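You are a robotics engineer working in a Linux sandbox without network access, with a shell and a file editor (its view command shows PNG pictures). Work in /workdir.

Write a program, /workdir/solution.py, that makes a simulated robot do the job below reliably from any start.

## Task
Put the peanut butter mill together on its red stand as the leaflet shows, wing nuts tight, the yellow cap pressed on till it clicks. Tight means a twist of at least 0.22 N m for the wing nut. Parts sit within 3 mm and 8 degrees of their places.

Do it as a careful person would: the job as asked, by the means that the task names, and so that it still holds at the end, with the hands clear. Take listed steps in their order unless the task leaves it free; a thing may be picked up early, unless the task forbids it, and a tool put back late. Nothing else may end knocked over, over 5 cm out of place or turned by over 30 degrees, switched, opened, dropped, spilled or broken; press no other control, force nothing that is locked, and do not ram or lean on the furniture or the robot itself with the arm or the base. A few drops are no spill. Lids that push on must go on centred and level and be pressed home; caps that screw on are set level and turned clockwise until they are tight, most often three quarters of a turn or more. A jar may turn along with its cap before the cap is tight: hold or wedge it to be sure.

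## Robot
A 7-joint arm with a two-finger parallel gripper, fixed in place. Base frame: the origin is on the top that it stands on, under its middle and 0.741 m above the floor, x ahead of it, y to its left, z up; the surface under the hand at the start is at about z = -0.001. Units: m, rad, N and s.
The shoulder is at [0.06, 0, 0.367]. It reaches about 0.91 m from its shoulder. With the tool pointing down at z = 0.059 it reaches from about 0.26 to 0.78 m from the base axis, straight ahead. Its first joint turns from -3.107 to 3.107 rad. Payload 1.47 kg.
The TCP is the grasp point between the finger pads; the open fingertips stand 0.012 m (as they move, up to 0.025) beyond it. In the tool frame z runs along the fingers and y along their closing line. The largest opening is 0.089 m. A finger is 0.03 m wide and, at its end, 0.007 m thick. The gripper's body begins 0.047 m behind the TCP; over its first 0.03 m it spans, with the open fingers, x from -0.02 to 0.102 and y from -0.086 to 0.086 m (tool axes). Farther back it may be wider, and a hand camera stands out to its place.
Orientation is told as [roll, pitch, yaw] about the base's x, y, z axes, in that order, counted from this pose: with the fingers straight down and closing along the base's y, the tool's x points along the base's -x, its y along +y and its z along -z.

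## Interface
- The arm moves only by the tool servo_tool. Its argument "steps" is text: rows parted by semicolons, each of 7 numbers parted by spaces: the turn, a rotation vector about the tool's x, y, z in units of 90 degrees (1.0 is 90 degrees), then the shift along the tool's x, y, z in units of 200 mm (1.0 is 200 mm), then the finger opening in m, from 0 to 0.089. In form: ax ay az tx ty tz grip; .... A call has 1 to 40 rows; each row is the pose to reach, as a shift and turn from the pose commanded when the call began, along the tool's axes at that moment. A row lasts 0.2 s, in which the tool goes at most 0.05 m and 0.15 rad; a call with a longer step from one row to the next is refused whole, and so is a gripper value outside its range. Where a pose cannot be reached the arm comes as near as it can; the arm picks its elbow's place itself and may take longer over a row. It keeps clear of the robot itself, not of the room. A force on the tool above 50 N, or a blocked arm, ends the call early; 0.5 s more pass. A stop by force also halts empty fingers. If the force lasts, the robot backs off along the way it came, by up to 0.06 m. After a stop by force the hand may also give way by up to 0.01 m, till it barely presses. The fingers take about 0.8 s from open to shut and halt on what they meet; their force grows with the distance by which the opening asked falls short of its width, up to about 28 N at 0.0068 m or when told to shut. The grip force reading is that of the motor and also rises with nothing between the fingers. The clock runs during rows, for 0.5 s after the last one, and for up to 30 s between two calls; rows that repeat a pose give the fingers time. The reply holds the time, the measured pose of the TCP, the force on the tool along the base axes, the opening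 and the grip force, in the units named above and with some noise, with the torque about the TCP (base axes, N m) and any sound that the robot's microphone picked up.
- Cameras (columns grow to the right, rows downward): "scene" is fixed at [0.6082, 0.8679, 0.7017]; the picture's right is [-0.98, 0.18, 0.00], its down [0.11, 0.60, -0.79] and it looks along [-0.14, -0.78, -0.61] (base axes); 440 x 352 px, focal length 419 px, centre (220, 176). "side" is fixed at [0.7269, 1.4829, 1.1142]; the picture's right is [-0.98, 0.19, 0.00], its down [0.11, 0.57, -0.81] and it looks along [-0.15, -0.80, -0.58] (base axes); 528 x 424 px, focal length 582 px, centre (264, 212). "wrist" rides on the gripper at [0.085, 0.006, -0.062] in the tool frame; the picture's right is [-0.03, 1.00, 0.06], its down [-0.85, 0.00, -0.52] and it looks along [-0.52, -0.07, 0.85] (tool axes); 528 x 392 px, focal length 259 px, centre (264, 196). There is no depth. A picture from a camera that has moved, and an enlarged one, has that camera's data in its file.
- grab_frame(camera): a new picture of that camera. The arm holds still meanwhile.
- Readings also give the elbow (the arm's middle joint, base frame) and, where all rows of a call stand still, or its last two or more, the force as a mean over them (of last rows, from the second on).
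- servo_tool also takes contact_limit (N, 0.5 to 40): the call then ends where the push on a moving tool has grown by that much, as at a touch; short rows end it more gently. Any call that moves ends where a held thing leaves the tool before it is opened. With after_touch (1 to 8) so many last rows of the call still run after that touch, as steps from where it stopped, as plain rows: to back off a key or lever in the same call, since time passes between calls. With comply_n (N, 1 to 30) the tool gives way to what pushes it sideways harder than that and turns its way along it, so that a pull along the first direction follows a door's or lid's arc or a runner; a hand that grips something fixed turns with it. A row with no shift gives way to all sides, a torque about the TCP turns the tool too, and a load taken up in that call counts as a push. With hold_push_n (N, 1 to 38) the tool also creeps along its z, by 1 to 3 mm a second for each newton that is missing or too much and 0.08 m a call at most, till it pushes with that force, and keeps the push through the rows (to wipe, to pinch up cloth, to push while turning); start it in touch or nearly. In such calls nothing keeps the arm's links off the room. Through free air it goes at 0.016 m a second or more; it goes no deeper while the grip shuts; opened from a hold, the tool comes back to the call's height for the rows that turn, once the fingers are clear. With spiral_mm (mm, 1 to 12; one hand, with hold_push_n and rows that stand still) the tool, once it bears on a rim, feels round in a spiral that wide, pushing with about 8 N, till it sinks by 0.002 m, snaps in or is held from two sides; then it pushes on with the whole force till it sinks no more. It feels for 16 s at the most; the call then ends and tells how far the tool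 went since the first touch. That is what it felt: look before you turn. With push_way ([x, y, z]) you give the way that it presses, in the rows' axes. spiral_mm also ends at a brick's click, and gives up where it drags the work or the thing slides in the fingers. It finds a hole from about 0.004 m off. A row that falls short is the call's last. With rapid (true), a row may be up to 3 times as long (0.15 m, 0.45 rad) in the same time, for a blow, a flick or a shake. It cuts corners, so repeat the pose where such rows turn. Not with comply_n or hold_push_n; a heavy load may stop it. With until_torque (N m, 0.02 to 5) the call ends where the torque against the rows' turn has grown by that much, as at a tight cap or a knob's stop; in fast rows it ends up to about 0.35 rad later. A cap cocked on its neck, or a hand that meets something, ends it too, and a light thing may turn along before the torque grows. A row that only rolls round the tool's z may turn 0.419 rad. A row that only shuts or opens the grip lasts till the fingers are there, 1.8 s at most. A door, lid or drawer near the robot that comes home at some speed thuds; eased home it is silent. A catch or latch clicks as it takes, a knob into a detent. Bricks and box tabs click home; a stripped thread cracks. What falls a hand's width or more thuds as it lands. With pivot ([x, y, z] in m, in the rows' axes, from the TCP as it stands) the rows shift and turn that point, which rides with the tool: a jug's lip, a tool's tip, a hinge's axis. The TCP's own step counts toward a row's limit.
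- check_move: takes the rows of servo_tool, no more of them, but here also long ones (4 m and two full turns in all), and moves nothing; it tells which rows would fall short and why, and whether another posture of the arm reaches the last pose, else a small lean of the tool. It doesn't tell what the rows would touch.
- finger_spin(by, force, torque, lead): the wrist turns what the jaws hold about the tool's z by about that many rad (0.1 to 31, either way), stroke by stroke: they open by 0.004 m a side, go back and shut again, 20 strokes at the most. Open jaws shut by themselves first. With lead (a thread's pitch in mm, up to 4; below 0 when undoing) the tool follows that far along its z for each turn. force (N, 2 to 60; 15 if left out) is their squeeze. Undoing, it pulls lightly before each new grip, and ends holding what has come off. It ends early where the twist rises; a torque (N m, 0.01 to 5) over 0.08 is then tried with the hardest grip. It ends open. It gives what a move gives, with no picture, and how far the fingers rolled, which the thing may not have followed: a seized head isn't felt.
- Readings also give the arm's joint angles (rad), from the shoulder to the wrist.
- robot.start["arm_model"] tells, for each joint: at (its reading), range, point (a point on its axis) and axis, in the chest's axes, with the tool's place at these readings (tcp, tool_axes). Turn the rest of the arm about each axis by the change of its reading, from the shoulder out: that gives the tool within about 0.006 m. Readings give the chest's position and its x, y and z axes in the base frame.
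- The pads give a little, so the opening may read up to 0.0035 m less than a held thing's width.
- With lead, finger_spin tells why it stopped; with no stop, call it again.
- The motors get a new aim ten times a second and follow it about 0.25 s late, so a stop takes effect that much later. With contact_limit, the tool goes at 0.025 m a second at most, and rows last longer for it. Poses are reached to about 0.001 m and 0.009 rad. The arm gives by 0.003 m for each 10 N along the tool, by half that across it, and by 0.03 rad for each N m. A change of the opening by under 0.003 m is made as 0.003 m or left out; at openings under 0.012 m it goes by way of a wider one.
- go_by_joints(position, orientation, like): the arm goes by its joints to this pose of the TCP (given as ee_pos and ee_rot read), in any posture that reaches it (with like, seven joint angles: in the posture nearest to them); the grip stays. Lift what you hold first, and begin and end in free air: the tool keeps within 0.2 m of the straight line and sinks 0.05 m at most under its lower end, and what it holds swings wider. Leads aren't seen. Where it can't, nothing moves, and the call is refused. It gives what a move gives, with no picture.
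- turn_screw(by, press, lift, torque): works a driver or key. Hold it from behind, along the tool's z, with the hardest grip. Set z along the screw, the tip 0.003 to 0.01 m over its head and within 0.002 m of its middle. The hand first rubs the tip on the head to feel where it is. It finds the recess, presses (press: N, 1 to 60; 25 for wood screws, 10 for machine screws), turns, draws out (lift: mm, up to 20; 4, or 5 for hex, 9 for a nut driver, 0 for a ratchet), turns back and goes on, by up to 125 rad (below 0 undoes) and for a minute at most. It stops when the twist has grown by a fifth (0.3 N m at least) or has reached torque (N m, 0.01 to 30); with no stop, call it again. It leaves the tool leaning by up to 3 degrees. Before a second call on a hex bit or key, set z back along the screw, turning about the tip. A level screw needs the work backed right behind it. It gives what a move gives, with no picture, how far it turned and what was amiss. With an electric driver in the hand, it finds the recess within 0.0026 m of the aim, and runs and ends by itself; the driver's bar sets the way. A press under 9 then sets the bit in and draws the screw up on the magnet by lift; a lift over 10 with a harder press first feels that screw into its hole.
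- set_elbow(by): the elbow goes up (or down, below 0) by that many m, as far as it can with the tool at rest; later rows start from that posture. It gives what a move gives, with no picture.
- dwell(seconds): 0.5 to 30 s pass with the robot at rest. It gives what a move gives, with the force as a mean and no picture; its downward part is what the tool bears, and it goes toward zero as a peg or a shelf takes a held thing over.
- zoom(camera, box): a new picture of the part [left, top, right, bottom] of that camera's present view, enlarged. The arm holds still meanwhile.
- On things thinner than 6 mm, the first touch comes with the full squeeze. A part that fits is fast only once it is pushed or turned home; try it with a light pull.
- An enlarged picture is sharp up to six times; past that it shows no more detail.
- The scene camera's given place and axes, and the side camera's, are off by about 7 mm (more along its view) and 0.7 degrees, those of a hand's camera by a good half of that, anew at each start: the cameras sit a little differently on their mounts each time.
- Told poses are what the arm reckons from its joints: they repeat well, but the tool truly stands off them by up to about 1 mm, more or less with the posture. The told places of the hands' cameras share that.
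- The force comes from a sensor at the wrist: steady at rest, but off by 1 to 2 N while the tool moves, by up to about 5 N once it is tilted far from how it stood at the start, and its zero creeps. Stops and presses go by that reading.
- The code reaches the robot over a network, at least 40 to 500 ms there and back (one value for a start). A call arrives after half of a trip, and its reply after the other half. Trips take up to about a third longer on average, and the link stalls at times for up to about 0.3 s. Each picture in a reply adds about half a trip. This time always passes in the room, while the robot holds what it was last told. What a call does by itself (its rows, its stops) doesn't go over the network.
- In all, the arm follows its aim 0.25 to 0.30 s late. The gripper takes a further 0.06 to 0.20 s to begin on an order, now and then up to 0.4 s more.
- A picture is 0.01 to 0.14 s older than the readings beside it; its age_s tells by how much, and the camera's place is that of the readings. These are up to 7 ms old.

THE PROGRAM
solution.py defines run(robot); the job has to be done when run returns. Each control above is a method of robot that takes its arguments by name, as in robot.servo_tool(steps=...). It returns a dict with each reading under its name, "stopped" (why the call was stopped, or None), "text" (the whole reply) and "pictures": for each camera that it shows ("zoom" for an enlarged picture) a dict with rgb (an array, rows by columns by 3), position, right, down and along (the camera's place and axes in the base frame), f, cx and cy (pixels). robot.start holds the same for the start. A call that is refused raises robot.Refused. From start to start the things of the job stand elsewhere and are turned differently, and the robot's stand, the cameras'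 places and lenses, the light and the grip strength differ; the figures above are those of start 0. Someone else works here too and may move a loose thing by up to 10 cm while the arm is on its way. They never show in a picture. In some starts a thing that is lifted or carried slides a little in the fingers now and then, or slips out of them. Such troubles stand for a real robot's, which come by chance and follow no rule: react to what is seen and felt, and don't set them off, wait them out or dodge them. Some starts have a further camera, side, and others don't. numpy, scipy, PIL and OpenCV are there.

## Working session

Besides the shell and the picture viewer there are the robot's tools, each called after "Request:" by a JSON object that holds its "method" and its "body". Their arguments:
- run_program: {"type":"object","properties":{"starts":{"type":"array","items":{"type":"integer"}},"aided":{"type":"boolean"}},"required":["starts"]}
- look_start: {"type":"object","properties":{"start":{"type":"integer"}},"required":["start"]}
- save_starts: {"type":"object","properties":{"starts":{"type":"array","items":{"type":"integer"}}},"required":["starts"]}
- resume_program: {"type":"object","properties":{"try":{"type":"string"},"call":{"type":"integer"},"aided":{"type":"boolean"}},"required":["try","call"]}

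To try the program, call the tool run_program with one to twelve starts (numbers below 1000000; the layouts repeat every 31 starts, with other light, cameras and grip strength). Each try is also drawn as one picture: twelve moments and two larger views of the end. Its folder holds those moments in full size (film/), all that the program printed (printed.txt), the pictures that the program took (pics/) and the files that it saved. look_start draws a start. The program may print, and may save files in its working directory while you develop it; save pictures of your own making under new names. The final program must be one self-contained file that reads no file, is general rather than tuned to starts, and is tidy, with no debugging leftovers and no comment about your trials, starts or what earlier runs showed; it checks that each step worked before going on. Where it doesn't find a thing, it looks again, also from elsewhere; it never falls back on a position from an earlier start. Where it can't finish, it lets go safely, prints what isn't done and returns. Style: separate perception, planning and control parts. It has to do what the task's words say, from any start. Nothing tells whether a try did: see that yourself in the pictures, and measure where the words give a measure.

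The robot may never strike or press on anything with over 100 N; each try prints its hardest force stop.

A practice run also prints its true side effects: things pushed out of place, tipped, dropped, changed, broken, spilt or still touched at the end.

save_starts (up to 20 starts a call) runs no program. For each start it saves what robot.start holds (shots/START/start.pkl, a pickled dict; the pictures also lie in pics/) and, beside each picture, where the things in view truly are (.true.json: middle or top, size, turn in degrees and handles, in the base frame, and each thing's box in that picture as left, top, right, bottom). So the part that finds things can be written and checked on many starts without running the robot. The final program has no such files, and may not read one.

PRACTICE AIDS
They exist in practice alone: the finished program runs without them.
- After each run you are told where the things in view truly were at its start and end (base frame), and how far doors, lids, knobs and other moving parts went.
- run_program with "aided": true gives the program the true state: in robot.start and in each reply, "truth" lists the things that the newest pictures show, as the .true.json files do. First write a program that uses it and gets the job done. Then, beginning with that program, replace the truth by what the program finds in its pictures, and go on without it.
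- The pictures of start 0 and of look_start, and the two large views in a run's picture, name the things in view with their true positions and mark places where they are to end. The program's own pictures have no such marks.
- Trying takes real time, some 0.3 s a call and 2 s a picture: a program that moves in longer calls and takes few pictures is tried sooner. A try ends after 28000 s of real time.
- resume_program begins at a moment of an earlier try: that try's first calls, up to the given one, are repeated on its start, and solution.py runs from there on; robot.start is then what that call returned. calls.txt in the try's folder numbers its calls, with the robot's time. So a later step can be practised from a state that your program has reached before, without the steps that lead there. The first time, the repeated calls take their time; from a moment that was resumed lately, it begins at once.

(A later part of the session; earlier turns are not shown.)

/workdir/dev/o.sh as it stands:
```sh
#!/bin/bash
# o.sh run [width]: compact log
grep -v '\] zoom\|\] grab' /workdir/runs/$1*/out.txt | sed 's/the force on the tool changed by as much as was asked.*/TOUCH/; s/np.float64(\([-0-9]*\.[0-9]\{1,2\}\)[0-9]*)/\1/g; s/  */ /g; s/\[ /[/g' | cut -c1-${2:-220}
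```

View /workdir/v/a.png

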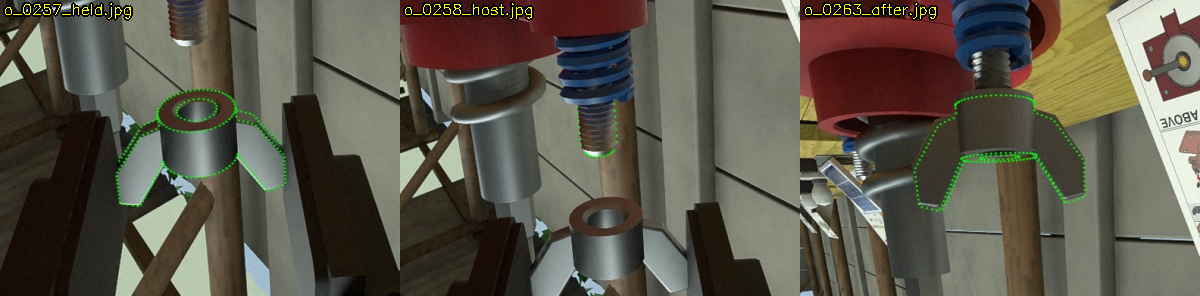

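```bash
cd /workdir && dev/o.sh 030_start64 330 | awk '/^=====/{on=($2==11&&!d++)} on' | grep -v go_by | sed "s/{'contact_limit': \([0-9.]*\)}/cl\1/; s/ M \[[^]]*\]//; s/{'hold.*}/SPIRAL/" | head -32 | tail -29| cut -c1-220; grep -h spiral_mm runs/030*/out.txt | sed 's/.*} //; s/ M \[[^]]*\]//; s/; the comm.*//; s/the tool went since the first touch//' | head -14 | cut -c1-200
```

```text
refit True [0.1 0.4 -0. ] [0. -0.1 0.2] [0.81 1. ] d[-0.1 -0.4 0.8] yaw -158.0 tilt 90
take [l0.20 y4 c0.9 > l-1.37 y-19 c0.0 =1.7] w38
 [357] servo t814 [175.1 -377.9 43.1] F [-0.8 0.3 0.2] w 52.9 0.1 
 [358] servo t817 cl5 [174.9 -377.6 19.2] F [-0.7 0.4 0. ] w 52.9 0.1 
 [359] servo t819 [174.9 -377.5 19.3] F [-0.8 0.3 0. ] w 36.7 27.7 
 [360] servo t821 [175. -377.3 89.2] F [-0.4 0.2 -0.2] w 36.7 27.9 
 [364] servo t830 [248.9 -334. 156.2] F [0.3 1.5 -1. ] w 36.7 27.4 
inhand True [2.5 0.2 0. ] [-0. 0. 0.3] [0.74 1. ] d[0.5 -2.2 -0.5] yaw -170.0 tilt 2
host [0.6 -0.3 0. ] [0.55 0.04]
 [367] servo t834 [249.5 -336.3 145.6] F [0.3 1.5 -0.8] w 36.7 27.4 
 [368] servo t836 cl2.5 [249.2 -336.7 142. ] F [0.6 1.4 0. ] w 36.7 27.8 stopped in row 5: TOUCH
gap 6.3 [-0.1 -0.3] d[1.2 -2.5 -1.3] yaw -170.0 tilt 2
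 [369] servo t843 SPIRAL [248.6 -334. 138.6] F [0.6 1.5 0. ] w 36.7 27.8 the tool went since the first touch: [-0.0005, 0.0027, -0.0032] | stopped in row 2: it sank and bears again, or is held from two si
 [370] servo t861 SPIRAL [248. -333.6 138. ] F [3.2 -1.4 2.1] w 36.7 27.1 the tool went since the first touch: [-0.0008, 0.0004, -0.0004]
 [371] servo t862 [248. -333.6 139.1] F [3. -2.6 -1.2] w 36.7 26.8 
inhand True [-0.2 -0. 0. ] [-0. -0. -0.7] [0.77 0.87] d[0.8 -2.6 -0.6] yaw -171.0 tilt 1
 [373] servo t865 [247.8 -333.6 138.7] F [3.8 -0.3 0.7] w 36.7 27.3 
 [374] servo t867 cl2.5 [247.9 -333.5 138.8] F [2.2 -0.6 0.2] w 36.7 27.5 stopped in row 3: TOUCH
gap 3.1 [-0.1 0.5] d[0.9 -2.8 -1.2] yaw -171.0 tilt 1
 [375] servo t868 [248.2 -333.6 140.3] F [2.8 -0.7 -1.1] w 36.7 27.6 
 [376] servo t870 [248. -333.5 140.2] F [2.3 -1.2 -0.8] w 36.7 27.8 
 [377] servo t871 cl2.5 [247.7 -333.6 138.9] F [1.2 1. 0. ] w 36.7 28.2 stopped in row 4: TOUCH
gap 3.2 [-1. 0.4] d[0.9 -2.8 -1.2] yaw -172.0 tilt 1
 [378] servo t873 [247.9 -333.4 140.2] F [2. -0.9 -1.2] w 36.7 27.9 
 [379] servo t874 [247.4 -333.6 140.5] F [4.1 -0.5 -0.9] w 36.7 26.9 
 [380] servo t876 cl2.5 [247.1 -333.5 140.6] F [3.2 -0.6 -0.7] w 36.7 27.5 stopped in row 3: TOUCH
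gap 4.7 [1.1 0.5] d[0.9 -2.9 -0.7] yaw -173.0 tilt 2
 [381] servo t877 [247.1 -333.5 139.8] F [3.6 -1.1 -0.4] w 36.7 28.1 
 [382] servo t879 [246.6 -333.5 139.1] F [3.5 -2.7 -0.4] w 36.7 27.7 
[ 392.1 -325.1   96.4] F [ 0.1 -0.1  0.2] w 15.8 28.1 : [0.0, 0.0009, -0.0001] | stopped in row 2: it sank and bears again, or is held from two sides
[ 248.6 -334.   138.6] F [0.6 1.5 0. ] w 36.7 27.8 : [-0.0005, 0.0027, -0.0032] | stopped in row 2: it sank and bears again, or is held from two sides
[ 248.  -333.6  138. ] F [ 3.2 -1.4  2.1] w 36.7 27.1 : [-0.0008, 0.0004, -0.0004]
[507.1  56.3  99.5] F [-0.4  0.4  0.3] w 16.9 27.7 : [-0.0035, 0.0002, -0.0553] | stopped in row 2: it sank and bears again, or is held from two sides
[386.4 -47.4 101.6] F [-7.4  3.2  3.1] w 16.4 27.9 : [0.0011, -0.0011, -0.0003]
[388.1 -48.1 130. ] F [-0.5 -0.6  0.6] w 15.1 27.8 : [0.0016, 0.001, -0.0123] | stopped in row 2: it sank and bears again, or is held from two sides
[495.5  73.6 141.9] F [ 0.7 -1.5  0.5] w 37.7 28.1 : [-0.001, 0.0007, -0.0047] | stopped in row 2: it sank and bears again, or is held from two sides
[393.3 -58.9 138.9] F [-0.2  0.2  0.3] w 37.7 28.1 : [0.0007, -0.0002, -0.0039] | stopped in row 2: it sank and bears again, or is held from two sides
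[ 367.2 -221.9   87.8] F [-0.6 -0.1  0.4] w 30.7 23.5 : [-0.001, 0.0004, -0.02] | stopped in row 2: it sank and bears again, or is held from two sides
[ 450.7 -229.9   99.9] F [-0.2 -0.3  0.1] w 17.1 24.1 : [-0.0003, 0.0007, -0.0003] | stopped in row 2: it sank and bears again, or is held from two sides
[ 296.2 -226.6  128.6] F [0.2 0.5 0.3] w 14.8 23.7 : [0.0028, 0.0028, -0.0277] | stopped in row 2: it sank and bears again, or is held from two sides
[ 373.6 -225.5  215.4] F [0.2 0.3 1.6] w 22.0 23.5 : [-0.0001, 0.0008, -0.0058] | stopped in row 2: it sank and bears again, or is held from two sides
[461.6 157.8 139.5] F [ 1.5  3.8 -0.4] w 37.2 24.6 : [-0.0004, 0.0003, -0.0045] | stopped in row 2: it sank and bears again, or is held from two sides
[497.3 174.  165.8] F [-2.3 -3.4  1.5] w 36.4 23.4 : [-0.0006, -0.006, -0.0013] | stopped in row 2: it sank and bears again, or is held from two sides
```

```bash
cd /workdir && wc -l src/*.py && cat src/70_job.py
```

```text
   341 src/10_base.py
   117 src/20_shapes.py
   227 src/30_view.py
   341 src/35_survey.py
    48 src/37_inhand.py
   222 src/50_plan.py
   372 src/52_grasp.py
   108 src/60_control.py
    41 src/62_eye.py
   110 src/64_scout.py
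   327 src/66_fitter.py
    80 src/70_job.py
  2334 total
# =============================================================================
# The job
# =============================================================================

ATTEMPTS = 10


class Job:
    """Works through the leaflet's steps."""

    def __init__(self, robot):
        self.arm = Arm(robot)
        self.eye = Eye(robot, self.arm)
        self.scout = Scout(self.arm, self.eye)
        self.hand, self.placed = None, {}

    def prepare(self):
        self.scene = self.scout.survey()
        self.planner = Planner(self.arm.model, self.scene, self.eye.mount)
        self.hand = Hand(self.arm, self.eye, self.planner)
        self.fitter = Fitter(self.hand)

    def shift(self, part):
        """Moves a part to a better place or posture on the table; tells whether there was one."""
        plan = self.hand.approach(part, lambda: self.planner.to_table(part))
        if plan:
            self.hand.take(part, plan)
            self.hand.set_down()
        return plan is not None

    def place(self, step):
        """Brings a part to the step's seat, by way of the table if it needs another grip."""
        hand, planner = self.hand, self.planner
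        part = min((p for p in self.scene.of_kind(step.kind) if not p.fitted), key=lambda p: not p.body)
        self.placed[step] = part
        if not part.body:
            self.scout.search(planner, part, step)
        for _ in range(6):
            if plan := hand.approach(part, lambda: planner.to_seat(part, step)):
                hand.take(part, plan)
                return self.fitter.insert(step)
            if not any(self.shift(other) for other in (part, *planner.neighbours(part))):
                break
        self.scene.forget(part)
        raise Setback(f"there is no way to take the {part.kind.name}")

    def do(self, step):
        if step not in self.placed or not self.placed[step].fitted:
            self.place(step)
        if step.kind is NUT:
            self.fitter.tighten(self.placed[step])
        if step.kind is CAP:
            self.fitter.press(self.placed[step])

    def withdraw(self):
        """Leaves the hand empty and well clear of everything."""
        self.hand.recover()
        self.arm.move(self.arm.aim.shifted(0.1 * Z))
        self.arm.grip(FULL_OPENING)

    def persist(self, action, *arguments):
        """Tries an action until it works; tells whether it did."""
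        for attempt in range(ATTEMPTS):
            try:
                if attempt and self.hand:
                    self.hand.recover()
                action(*arguments)
                return True
            except Setback as setback:
                print(f"Setback: {setback}.")
        return False


def run(robot):
    job, left = Job(robot), list(STEPS)
    if job.persist(job.prepare):
        while left and job.persist(job.do, left[0]):
            left.pop(0)
        job.persist(job.withdraw)
    print("Not done: " + ", ".join(step.kind.name for step in left) if left else "The mill is put together.")
```

```bash
cd /workdir && cat src/66_fitter.py
```

```text
class Hand:
    """Takes parts, carries them and sets them down."""

    def __init__(self, arm, eye, planner):
        self.arm, self.eye, self.planner, self.scene = arm, eye, planner, planner.scene
        self.part = self.plan = self.load = None

    @property
    def held(self):
        """The held part's body, where it is now."""
        return self.load.at(self.arm.tool @ self.load.pose)

    def check(self, arrived):
        if self.load and not self.arm.is_holding:
            raise Setback(f"the {self.part.kind.name} slipped out of the fingers")
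        if not arrived:
            raise Setback("the arm did not get through")

    def go(self, pose):
        distance, angle = self.arm.aim.apart(pose)
        if distance < 0.012 and angle < 0.06:
            self.check(self.arm.move(pose))
        else:
            self.check(self.arm.travel(pose, self.planner.room(self.part), self.load))

    def approach(self, part, make_plan):
        """Goes over the part and looks at it closely; gives the transfer that suits it, or None."""
        for _ in range(4):
            plan = make_plan()
            if not plan:
                return None
            self.arm.grip(plan.source.opening)
            self.go(plan.source.path[-1])
            before = part.body.pose
            if not self.scene.refit(part, self.eye.close_up(part.body.skin, 0.012)):
                raise Setback(f"the {part.kind.name} is not where it was")
            shift, angle = before.apart(part.body.pose)
            if shift < 4 * MM and angle < 0.05:
                change = part.body.pose @ before.inverse()
                plan.source.path = [change @ pose for pose in plan.source.path]
                return plan
        raise Setback(f"the {part.kind.name} does not keep still")

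    def miss(self, part, plan, what):
        """Backs out of a grasp that has failed; after two in a row the part is looked for anew."""
        _, risen, clear = plan.source.path
        self.arm.grip(plan.source.opening)
        self.arm.follow(self.arm.line(risen, clear) if self.arm.tool.p[2] < risen.p[2] else self.arm.line(clear))
        part.misses += 1
        if part.misses % 2 == 0:
            self.scene.forget(part)
        raise Setback(what)

    def take(self, part, plan):
        arm, (grasp, risen, clear) = self.arm, plan.source.path
        if not (arm.move(risen.blend(clear, 0.25)) and arm.follow(arm.line(risen, grasp) + [grasp], contact_limit=5)):
            self.miss(part, plan, f"the fingers met something over the {part.kind.name}")
        arm.grip(0)
        misfit = abs(arm.width - plan.grip.width * part.body.scale * MM)
        if not arm.is_holding or misfit > 4 * MM and not plan.grip.rough:
            self.miss(part, plan, f"the {part.kind.name} is not between the fingers")
        part.misses = 0
        arm.has_clicked = False
        self.part, self.plan, self.load = part, plan, part.body.at(arm.tool.inverse() @ part.body.pose)
        self.check(arm.follow(arm.line(risen, clear, step=0.015)))

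    def look(self, foot=(-np.inf, np.inf)):
        """Looks how the part lies between the fingers; touch may have told bounds for its foot's height."""
        view = self.eye.close_up(self.held.skin, 0.01)
        body = locate_held(self.held, view, self.scene.bodies(self.part))
        if body:
            sight, z = body.middle - view.pose.p, body.pose.p[2]
            pose = body.pose.shifted(sight / sight[2] * (np.clip(z, *foot) - z))
            self.load = body.at(self.arm.tool.inverse() @ pose)

    def bring(self):
        """Takes the held part to just over where it goes."""
        _, hover, clear = self.plan.target.path
        self.go(clear)
        self.check(self.arm.move(hover, rest=2))
        if not self.plan.grip.rough:
            self.look()

    def aim_for(self, goal):
        """The pose to command so that the held part is at the goal (a pose)."""
        pose, period = self.held.pose, self.part.kind.period
        rotation = between(pose.R[:, 2], goal.R[:, 2])
        if period and self.part.kind is not NUT and goal.tilt < 0.1:
            rotation = turn(Z * wrap(turn_vector(goal.R @ (rotation @ pose.R).T)[2], period)) @ rotation
        axes = rotation @ self.arm.tool.R
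        return Pose(goal.p - axes @ self.load.pose.p, axes)

    @property
    def swing(self):
        """By how much the held part has tipped between the fingers."""
        planned = self.plan.target.path[0].R.T @ self.plan.goal.pose.R[:, 2]
        return norm(planned - self.load.pose.R[:, 2])

    def release(self):
        """Opens, and leaves as planned."""
        arm, (_, risen, clear) = self.arm, self.plan.target.path
        self.part.body = self.held
        self.part = self.load = None
        arm.grip(self.plan.target.opening)
        up = Pose(np.r_[arm.aim.p[:2], max(risen.p[2], arm.aim.p[2])], arm.aim.R)
        self.check(arm.follow(arm.line(up, up.shifted(clear.p - risen.p))))

    def set_down(self):
        """Puts the held part on the table, which rights it if it has tipped between the fingers."""
        arm, part, plan = self.arm, self.part, self.plan
        self.bring()
        aim = self.aim_for(plan.goal.pose) if self.swing < 0.15 else plan.target.path[0]
        self.check(arm.move(Pose(np.r_[aim.p[:2], arm.aim.p[2]], aim.R), rest=1))
        for limit in (1.5, 6, 6):
            if arm.tool.p[2] > aim.p[2] + 2.5 * MM:
                arm.feel(aim.shifted(-2.5 * MM * Z * (plan.grip is not ENDWAYS)), limit, 1 * MM)
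                self.check(True)
        self.release()
        part.body = plan.goal
        if plan.target is not plan.source:
            part.body = part.kind.resting(np.r_[plan.goal.middle[:2], self.scene.table_z], plan.goal.pose.R, plan.goal.scale)
            if not self.scene.refit(part, self.eye.close_up(part.body.skin, 0.025), fallen=plan.goal.pose.tilt > 0.1):
                raise Setback(f"the {part.kind.name} did not stay where it was put")

    def recover(self):
        """Gets the hand free after a setback; a part that it still holds is set aside."""
        if self.load and self.arm.is_holding:
            self.rise()
            self.check(True)
            self.plan = self.planner.aside(self.part, self.plan)
            self.set_down()
        elif self.load:
            self.part.body = self.held
            self.scene.forget(self.part)
            self.part = self.load = None
        self.rise()

    def rise(self):
        """Goes straight up until there is room round the hand and what it holds."""
        arm, room = self.arm, self.planner.room(self.part)
        for height in np.arange(0, 0.2, 0.01):
            pose = arm.aim.shifted(height * Z)
            points = pose.apply(self.load.skin if self.load else fingertip(arm.width) * Z[None])
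            if min(room.for_hand(pose, arm.width), room.for_points(points), points[:, 2].min() - room.table_z) > 0.015:
                break
        if height:
            arm.move(pose, 0.01, contact_limit=20)


PROBES = [np.array(probe) for probe in (
    (0, 0), (1, 0), (-1, 0), (0, 1), (0, -1), (1, 1), (-1, -1), (1, -1), (-1, 1), (2, 0), (-2, 0), (0, 2), (0, -2))]
NUT_END, NUT_PITCH = 122.5, 1.25
WING_OPENING = 14 * MM
TIGHT = 0.29
SLACK = 2.5 * MM
MOST_SWING = 0.25


class Fitter:
    """Puts parts on the mill and makes them fast."""

    def __init__(self, hand):
        self.hand, self.arm, self.eye = hand, hand.arm, hand.eye
        self.planner, self.scene = hand.planner, hand.scene
        self.free_force = np.zeros(3)

    def find_mouth(self, step, goal):
        """The goal's pose, set over the hole, stud or spindle as the camera sees it from here."""
        stand, hand = self.scene.stand, self.hand
        host = self.scene.of_kind(SPINDLE)[0].body if step.entry == SPINDLE_TOP else stand
        view = self.eye.close_up(stand.point(step.x, 0, step.entry), 0.03)
        others = [body for body in self.scene.bodies(hand.part) if body is not host] + [hand.held]
        return goal.pose.shifted((host.pose.p - stand.pose.p) * [1, 1, 0] + locate_host(host, view, others))

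    def ledges(self, step):
        """The heights over the seat at which the part may bear."""
        return (np.array([*step.ledges, step.seat]) - step.seat) * self.scene.scale * MM

    def lower(self, step, seat):
        """Feels down, slowly past the ledges; gives the height over the seat at which the part bears."""
        aim, ledges = self.hand.aim_for(seat), self.ledges(step)
        heights = [self.arm.aim.p[2] - aim.p[2]]
        while heights[-1] > -6 * MM:
            heights.append(heights[-1] - np.clip(np.abs(heights[-1] - ledges).min() / 3, 1 * MM, 5 * MM))
        self.arm.follow([aim.shifted(height * Z) for height in heights[1:]],
                        contact_limit=2.5 if step.kind is NUT else 5)
        self.hand.check(True)
        return self.hand.held.pose.p[2] - seat.p[2]

    def probes(self, step, seat):
        """Poses near the seat to try for a part that bears too early, first the way that it is pushed."""
        push = unit(self.arm.force[:2] - self.free_force[:2]) * (norm(self.arm.force[:2] - self.free_force[:2]) > 1.2)
        twist = 0.07 if step.kind.period == HEX or step.kind is CRANK else 0.015 if step.kind is UPPER else 0
        poses = [seat.shifted(np.r_[probe, 0] * MM) for probe in sorted(PROBES, key=lambda p: norm(p - push))]
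        return poses[:1] + [seat.turned(Z * side * twist) for side in (1, -1) if twist] + poses[1:]

    def feel_round(self, step, seat):
        """Feels round with a small part that bears too early; gives the pose at which it sank, or None."""
        if self.hand.load.radius > SMALL or not step.rise:
            return None
        before = self.hand.held.pose.p[2]
        self.arm.spiral(5)
        self.hand.check(True)
        foot = self.hand.held.pose.p
        return Pose(np.r_[foot[:2], seat.p[2]], seat.R) if foot[2] < before - 1 * MM else None

    def tap_round(self, step, seat, gap):
        """Lifts a part that bears too early and tries beside; gives the pose at which it sank, or None.

        Where it is caught on a ledge, that tells its height, and it is looked at again.
        """
        arm, hand, ledges = self.arm, self.hand, self.ledges(step)
        ledge, touched = ledges[np.abs(ledges - gap).argmin()], arm.tool.p[2]
        for count, other in enumerate(self.probes(step, seat)[:3 if self.only_rubs(step, gap) else None]):
            hand.check(arm.move(Pose(np.r_[arm.aim.p[:2], touched + 2.5 * MM], arm.aim.R), rest=1))
            if abs(ledge - gap) < 7 * MM and count % 5 == 0:
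                hand.look(seat.p[2] + ledge + arm.tool.p[2] - touched + np.array([-2, 0.7]) * MM)
            if hand.swing > MOST_SWING:
                raise Setback(f"the {hand.part.kind.name} has tipped between the fingers")
            lifted = hand.held.pose.p[2] - seat.p[2]
            hand.check(arm.move(hand.aim_for(other).shifted(lifted * Z), rest=1))
            if self.lower(step, other) < max(SLACK, lifted - 4.5 * MM):
                return other
        return None

    def only_rubs(self, step, gap):
        """Whether a part that bears so high over its seat is past all ledges and nearly down."""
        return gap < min(0.02, self.ledges(step)[-2] - 7 * MM)

    def work_in(self, step, seat):
        """Lowers the held part until it sits, or only rubs a little over its seat; tells whether it does."""
        self.free_force = self.arm.force
        self.lower(step, seat)
        for _ in range(8):
            gap = self.hand.held.pose.p[2] - seat.p[2]
            if gap < SLACK:
                return True
            seat = self.feel_round(step, seat) or self.tap_round(step, seat, gap)
            if not seat:
                break
        return self.only_rubs(step, gap)

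    def insert(self, step):
        """Puts the held part in its place, lets go, and looks whether it sits."""
        hand, part, goal = self.hand, self.hand.part, self.hand.plan.goal
        hand.bring()
        if hand.swing > MOST_SWING:
            raise Setback(f"the {part.kind.name} has tipped between the fingers")
        seat = self.find_mouth(step, goal)
        over = (step.rise * goal.scale + 5 * MM) * Z
        hand.check(self.arm.move(hand.aim_for(seat).shifted(over), rest=2))
        if not self.work_in(step, seat):
            raise Setback(f"the {part.kind.name} does not go down to its seat")
        hand.release()
        self.scene.spot_seated(part, goal, [self.eye.close_up(goal.skin, 0.01)])
        if not part.fitted:
            raise Setback(f"the {part.kind.name} is not seen in its seat")

    def wind(self, place, first, last, step, zero):
        """Turns the gripped nut from one yaw to another, or till it is tight; tells whether it is."""
        arm, yaws = self.arm, np.linspace(first, last, int((first - last) / step) + 2)[1:]
        arm.follow([Pose(place, leaning(yaw)) for yaw in yaws], until_torque=0.1)
        twists = [0.1 if arm.stopped else arm.torque[2] - zero]
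        while max(twists[-2:]) > 0.07 and min(twists[-2:]) < TIGHT and len(twists) < 12:
            arm.follow([arm.aim.turned(-Z * np.clip(1.4 * (TIGHT + 0.02 - twists[-1]), 0, 0.1))] * 3)
            twists.append(arm.torque[2] - zero)
        return len(twists) > 1 and min(twists[-2:]) >= TIGHT

    def tighten(self, nut):
        """Screws a wing nut down by half turns until it is tight."""
        arm, hand, stand = self.arm, self.hand, self.scene.stand
        last = arm.model.bearing(nut.body.pose.p) - np.pi / 2

        def on_wings(yaw, height):
            tips = stand.point(0, 0, max(height + 13, STUD_TOP + 1.5))[2]
            return Pose(np.r_[nut.body.pose.p[:2], tips + fingertip(4 * MM)], leaning(yaw))

        height = (nut.body.pose.p - stand.pose.p)[2] / stand.scale / MM
        arm.grip(WING_OPENING)
        now = last + (nut.body.pose.yaw - last) % np.pi
        hand.go(on_wings(now, height).shifted(0.07 * Z))
        self.scene.spot_seated(nut, nut.body, [self.eye.close_up(nut.body.skin, 0.01)])
        if not nut.fitted:
            raise Setback("the wing nut is not on its stud")
        yaw, zeros = last + (nut.body.pose.yaw - last) % np.pi, []
        for _ in range(24):
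            grasp = on_wings(yaw, height)
            back = [Pose(grasp.p + 0.013 * Z, leaning(a)) for a in np.linspace(now, yaw, int(abs(yaw - now) / 0.38) + 2)]
            hand.check(arm.follow(arm.line(back[0]) + back[1:] + [back[-1], grasp, grasp], contact_limit=6))
            zeros.append(arm.torque[2])
            arm.grip(0)
            if not 2 * MM < arm.width < 6 * MM:
                arm.grip(WING_OPENING)
                raise Setback("the wing nut's wings are not between the fingers")
            tight = self.wind(grasp.p, yaw, last, 0.26 if height > NUT_END + 2 else 0.1, np.mean(zeros[-6:]))
            height = max(NUT_END, height - NUT_PITCH * (yaw - last) / (2 * np.pi))
            nut.body = nut.body.at(Pose(np.r_[nut.body.pose.p[:2], stand.point(0, 0, height)[2]], turn(Z * arm.tool.yaw)))
            arm.grip(WING_OPENING)
            if tight:
                hand.check(arm.move(arm.aim.shifted(0.09 * Z)))
                return
            now, yaw = last + 1 + wrap(arm.aim.yaw - last - 1), last + np.pi
        raise Setback("the wing nut does not get tight")

    def press(self, cap):
        """Presses on the cap with shut fingers, harder and harder, until it clicks."""
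        arm, hand = self.arm, self.hand
        access = self.planner.from_above(cap, cap.body.point(0, 0, 16), circle(12))
        if not access:
            raise Setback("there is no room to press on the cap")
        top, risen, clear = access.path
        arm.grip(0)
        hand.go(clear)
        hand.check(arm.move(risen.shifted(6 * MM * Z), rest=1))
        if arm.feel(top.shifted(-6 * MM * Z), 3, 2 * MM):
            cap.fitted = False
            raise Setback("the cap is not under the fingers")
        for push in (10, 17, 24, 30, 35, 38):
            if not arm.has_clicked:
                arm.follow([arm.aim] * 8, hold_push_n=push)
        if not arm.has_clicked:
            arm.feel(arm.aim.shifted(-3 * MM * Z), 7, 0.3 * MM)
        hand.check(arm.follow(arm.line(risen, clear)))
        if not arm.has_clicked:
            raise Setback("the cap has not clicked")
```

```bash
cd /workdir && cat src/64_scout.py src/62_eye.py
```

```text
class Scout:
    """Takes the camera round the table."""

    def __init__(self, arm, eye):
        self.arm, self.eye = arm, eye
        self.variations = itertools.cycle(((1.0, 1.0, 0.0), (1.3, 0.85, 0.4), (0.6, 1.1, -0.4)))

    def sweep(self, angles):
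        """The angles in the order that spares the wrist a long turn."""
        return angles[::-1] if self.arm.joints[6] < 0 else angles

    def pan(self, height):
        """Wide pictures all round the hand's place."""
        place, views = np.r_[self.arm.tool.p[:2], height], []
        for angle in self.sweep((-2.36, -0.79, 0.79, 2.36)):
            pose = Pose(place, leaning(self.arm.model.bearing(place) + angle))
            joints = self.arm.model.solve(pose)
            if joints is not None and self.arm.swing_to(pose, joints):
                views.append(self.eye.wide())
        return views

    def circle(self, middle, radius, height, angles, room):
        """Stops with the camera looking down from each of some places round the middle."""
        mount, bearing = self.eye.mount, self.arm.model.bearing(middle)
        down = np.arctan2(-mount.R[0, 2], mount.R[2, 2])
        self.arm.grip(FULL_OPENING)
        for angle in self.sweep(angles):
            place = middle + radius * towards(bearing + angle) + height * Z
            for share, lean in ((0.6, down), (0.3, down), (0.6, 0.25), (0.3, 0.25), (0.3, 0.8)):
                axes = leaning(bearing + share * angle, lean)
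                pose = Pose(place - axes @ mount.p, axes)
                if room.for_hand(pose, FULL_OPENING) > 0.025 and self.arm.travel(pose, room):
                    yield
                    break

    def fit_stand(self, stand, wides, close_ups, others, table_z=None):
        """Corrects the camera's mount in all these views, and the stand with it."""
        self.eye.correction, table_z = calibrate(wides, stand.pose.p, table_z)
        for view in (*close_ups, *others):
            view.pose = view.told @ self.eye.correction
        stand = stand.at(Pose(np.r_[stand.pose.p[:2], table_z], stand.pose.R))
        guesses = [replace(stand, scale=scale) for scale in np.arange(0.88, 1.07, 0.02)]
        stand = scan(guesses, close_ups, 0.015, 2 * MM)[0][1]
        return refine(stand, close_ups, reach=3 * MM, x=0.01, y=0.01, yaw=0.1, scale=0.05)

    def touch_bowl(self, stand, room):
        """The height of the bowl's floor, by touch."""
        arm, opening = self.arm, 0.03
        floor = stand.point(0, 0, BOWL_FLOOR) + fingertip(opening) * Z
        bearing = arm.model.bearing(floor)
        pose = Pose(floor, leaning(bearing + wrap(stand.pose.yaw + np.pi / 2 - bearing, np.pi)))
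        arm.grip(opening)
        if not (arm.travel(pose.shifted(0.11 * Z), room) and arm.move(pose.shifted(0.015 * Z))):
            raise Setback("the stand is out of reach")
        if arm.feel(pose.shifted(-0.015 * Z), 2.5):
            raise Setback("the stand's bowl is not where it was seen")
        height = arm.tool.p[2] - fingertip(arm.width)
        arm.move(pose.shifted(0.11 * Z))
        return height

    def survey(self):
        """Finds the stand, the leaflet and the parts, and corrects the camera's mount."""
        pan, stand = [], None
        for height in (0.42, 0.52, 0.33):
            if not stand:
                pan += self.pan(height)
                stand = find_stand(pan, self.arm.tool.p)
        if not stand:
            raise Setback("the red stand is not to be seen")
        behind = stand.pose @ Pose(0.3 * Y)
        room = Room([stand, Body(LEAFLET, behind), Body(WALL, behind), Body(ROBOT_BASE, Pose())],
                    stand.pose.p[2], self.eye.mount)
        wides, quarters, close_ups = [], [], []
        for _ in self.circle(stand.pose.p, 0.2, 0.56, (-2.6, -1.57, -0.52, 0.52, 1.57, 2.6), room):
            wides.append(self.eye.wide())
            quarters += self.eye.quarters()
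            close_ups.append(self.eye.close_up(stand.skin[::20], 0.008))
        if len(wides) < 2:
            raise Setback("the camera cannot be taken round the stand")
        stand = self.fit_stand(stand, pan + wides, close_ups, quarters)
        table_z = self.touch_bowl(stand, room) - BOWL_FLOOR * stand.scale * MM
        stand = self.fit_stand(stand, pan + wides, close_ups, quarters, table_z)
        scene = Scene(stand, find_leaflet(pan + wides, stand) or Body(LEAFLET, behind), wides)
        scene.identify(wides, quarters, stand.pose.p, 0.55, fallen=False)
        return scene

    def search(self, planner, part, step):
        """Looks for a missing part: round the place where it was lost, then all over the table."""
        scene, room = planner.scene, planner.room()
        rounds = [(place, 0.1, 0.4, (-2.1, 0, 2.1), 0.25) for place in part.lost_at[-1:]]
        rounds += [(scene.stand.pose.p, 0.25, 0.5, (-2.7, -1.8, -0.9, 0, 0.9, 1.8, 2.7), 0.65)]
        wider, higher, further = next(self.variations)
        for place, radius, height, angles, half in rounds:
            wides, quarters = [], []
            span = np.clip(self.arm.model.span(place), 0.3, 0.6)
            middle = self.arm.model.shoulder + span * towards(self.arm.model.bearing(place))
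            for _ in self.circle(np.r_[middle[:2], scene.table_z], wider * radius, higher * height,
                                 np.add(angles, further), room):
                wides.append(self.eye.wide())
                quarters += self.eye.quarters()
            scene.review(quarters)
            scene.spot_threaded(part, planner.seat(step), step.rise * scene.scale, quarters)
            scene.identify(wides, quarters, place, half, fallen=True)
            if not part.body:
                scene.spot_on_mill(part, quarters)
            if part.body:
                return
        raise Setback(f"the {part.kind.name} is not to be seen")


class Eye:
    """The wrist camera."""

    def __init__(self, robot, arm):
        self.robot, self.arm = robot, arm
        self.lens = View(robot.start["pictures"]["wrist"])
        self.told_mount = arm.tool.inverse() @ self.lens.told
        self.correction = Pose()

    @property
    def mount(self):
        return self.told_mount @ self.correction

    def enlarge(self, corner, size):
        box = [int(round(n)) for n in (*corner, *(corner + size))]
        return self.robot.zoom(camera="wrist", box=box)["pictures"]["zoom"]

    def view(self, picture):
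        view = View(picture, self.correction)
        view.hand = Body(finger_shape(round(self.arm.width / MM)), view.told @ self.told_mount.inverse())
        return view

    def wide(self):
        return self.view(self.robot.grab_frame(camera="wrist")["pictures"]["wrist"])

    def quarters(self):
        size = 0.55 * self.lens.size
        return [self.view(self.enlarge((self.lens.size - size) * corner, size))
                for corner in itertools.product((0, 1), repeat=2)]

    def close_up(self, points, margin):
        """An enlarged picture that holds these points, with a margin (a length) round them."""
        local = (self.arm.tool @ self.mount).local(np.atleast_2d(points))
        scale = self.lens.f / np.maximum(local[:, 2:], 0.02)
        low, high = ((local[:, :2] - margin) * scale).min(0), ((local[:, :2] + margin) * scale).max(0)
        finest = max(1 / 6, 0.16 * MM * scale.mean())
        size = self.lens.size * np.clip(((high - low) / self.lens.size).max(), finest, 1)
        corner = np.clip(self.lens.centre + (low + high - size) / 2, 0, self.lens.size - size)
        return self.view(self.enlarge(corner, size))
```

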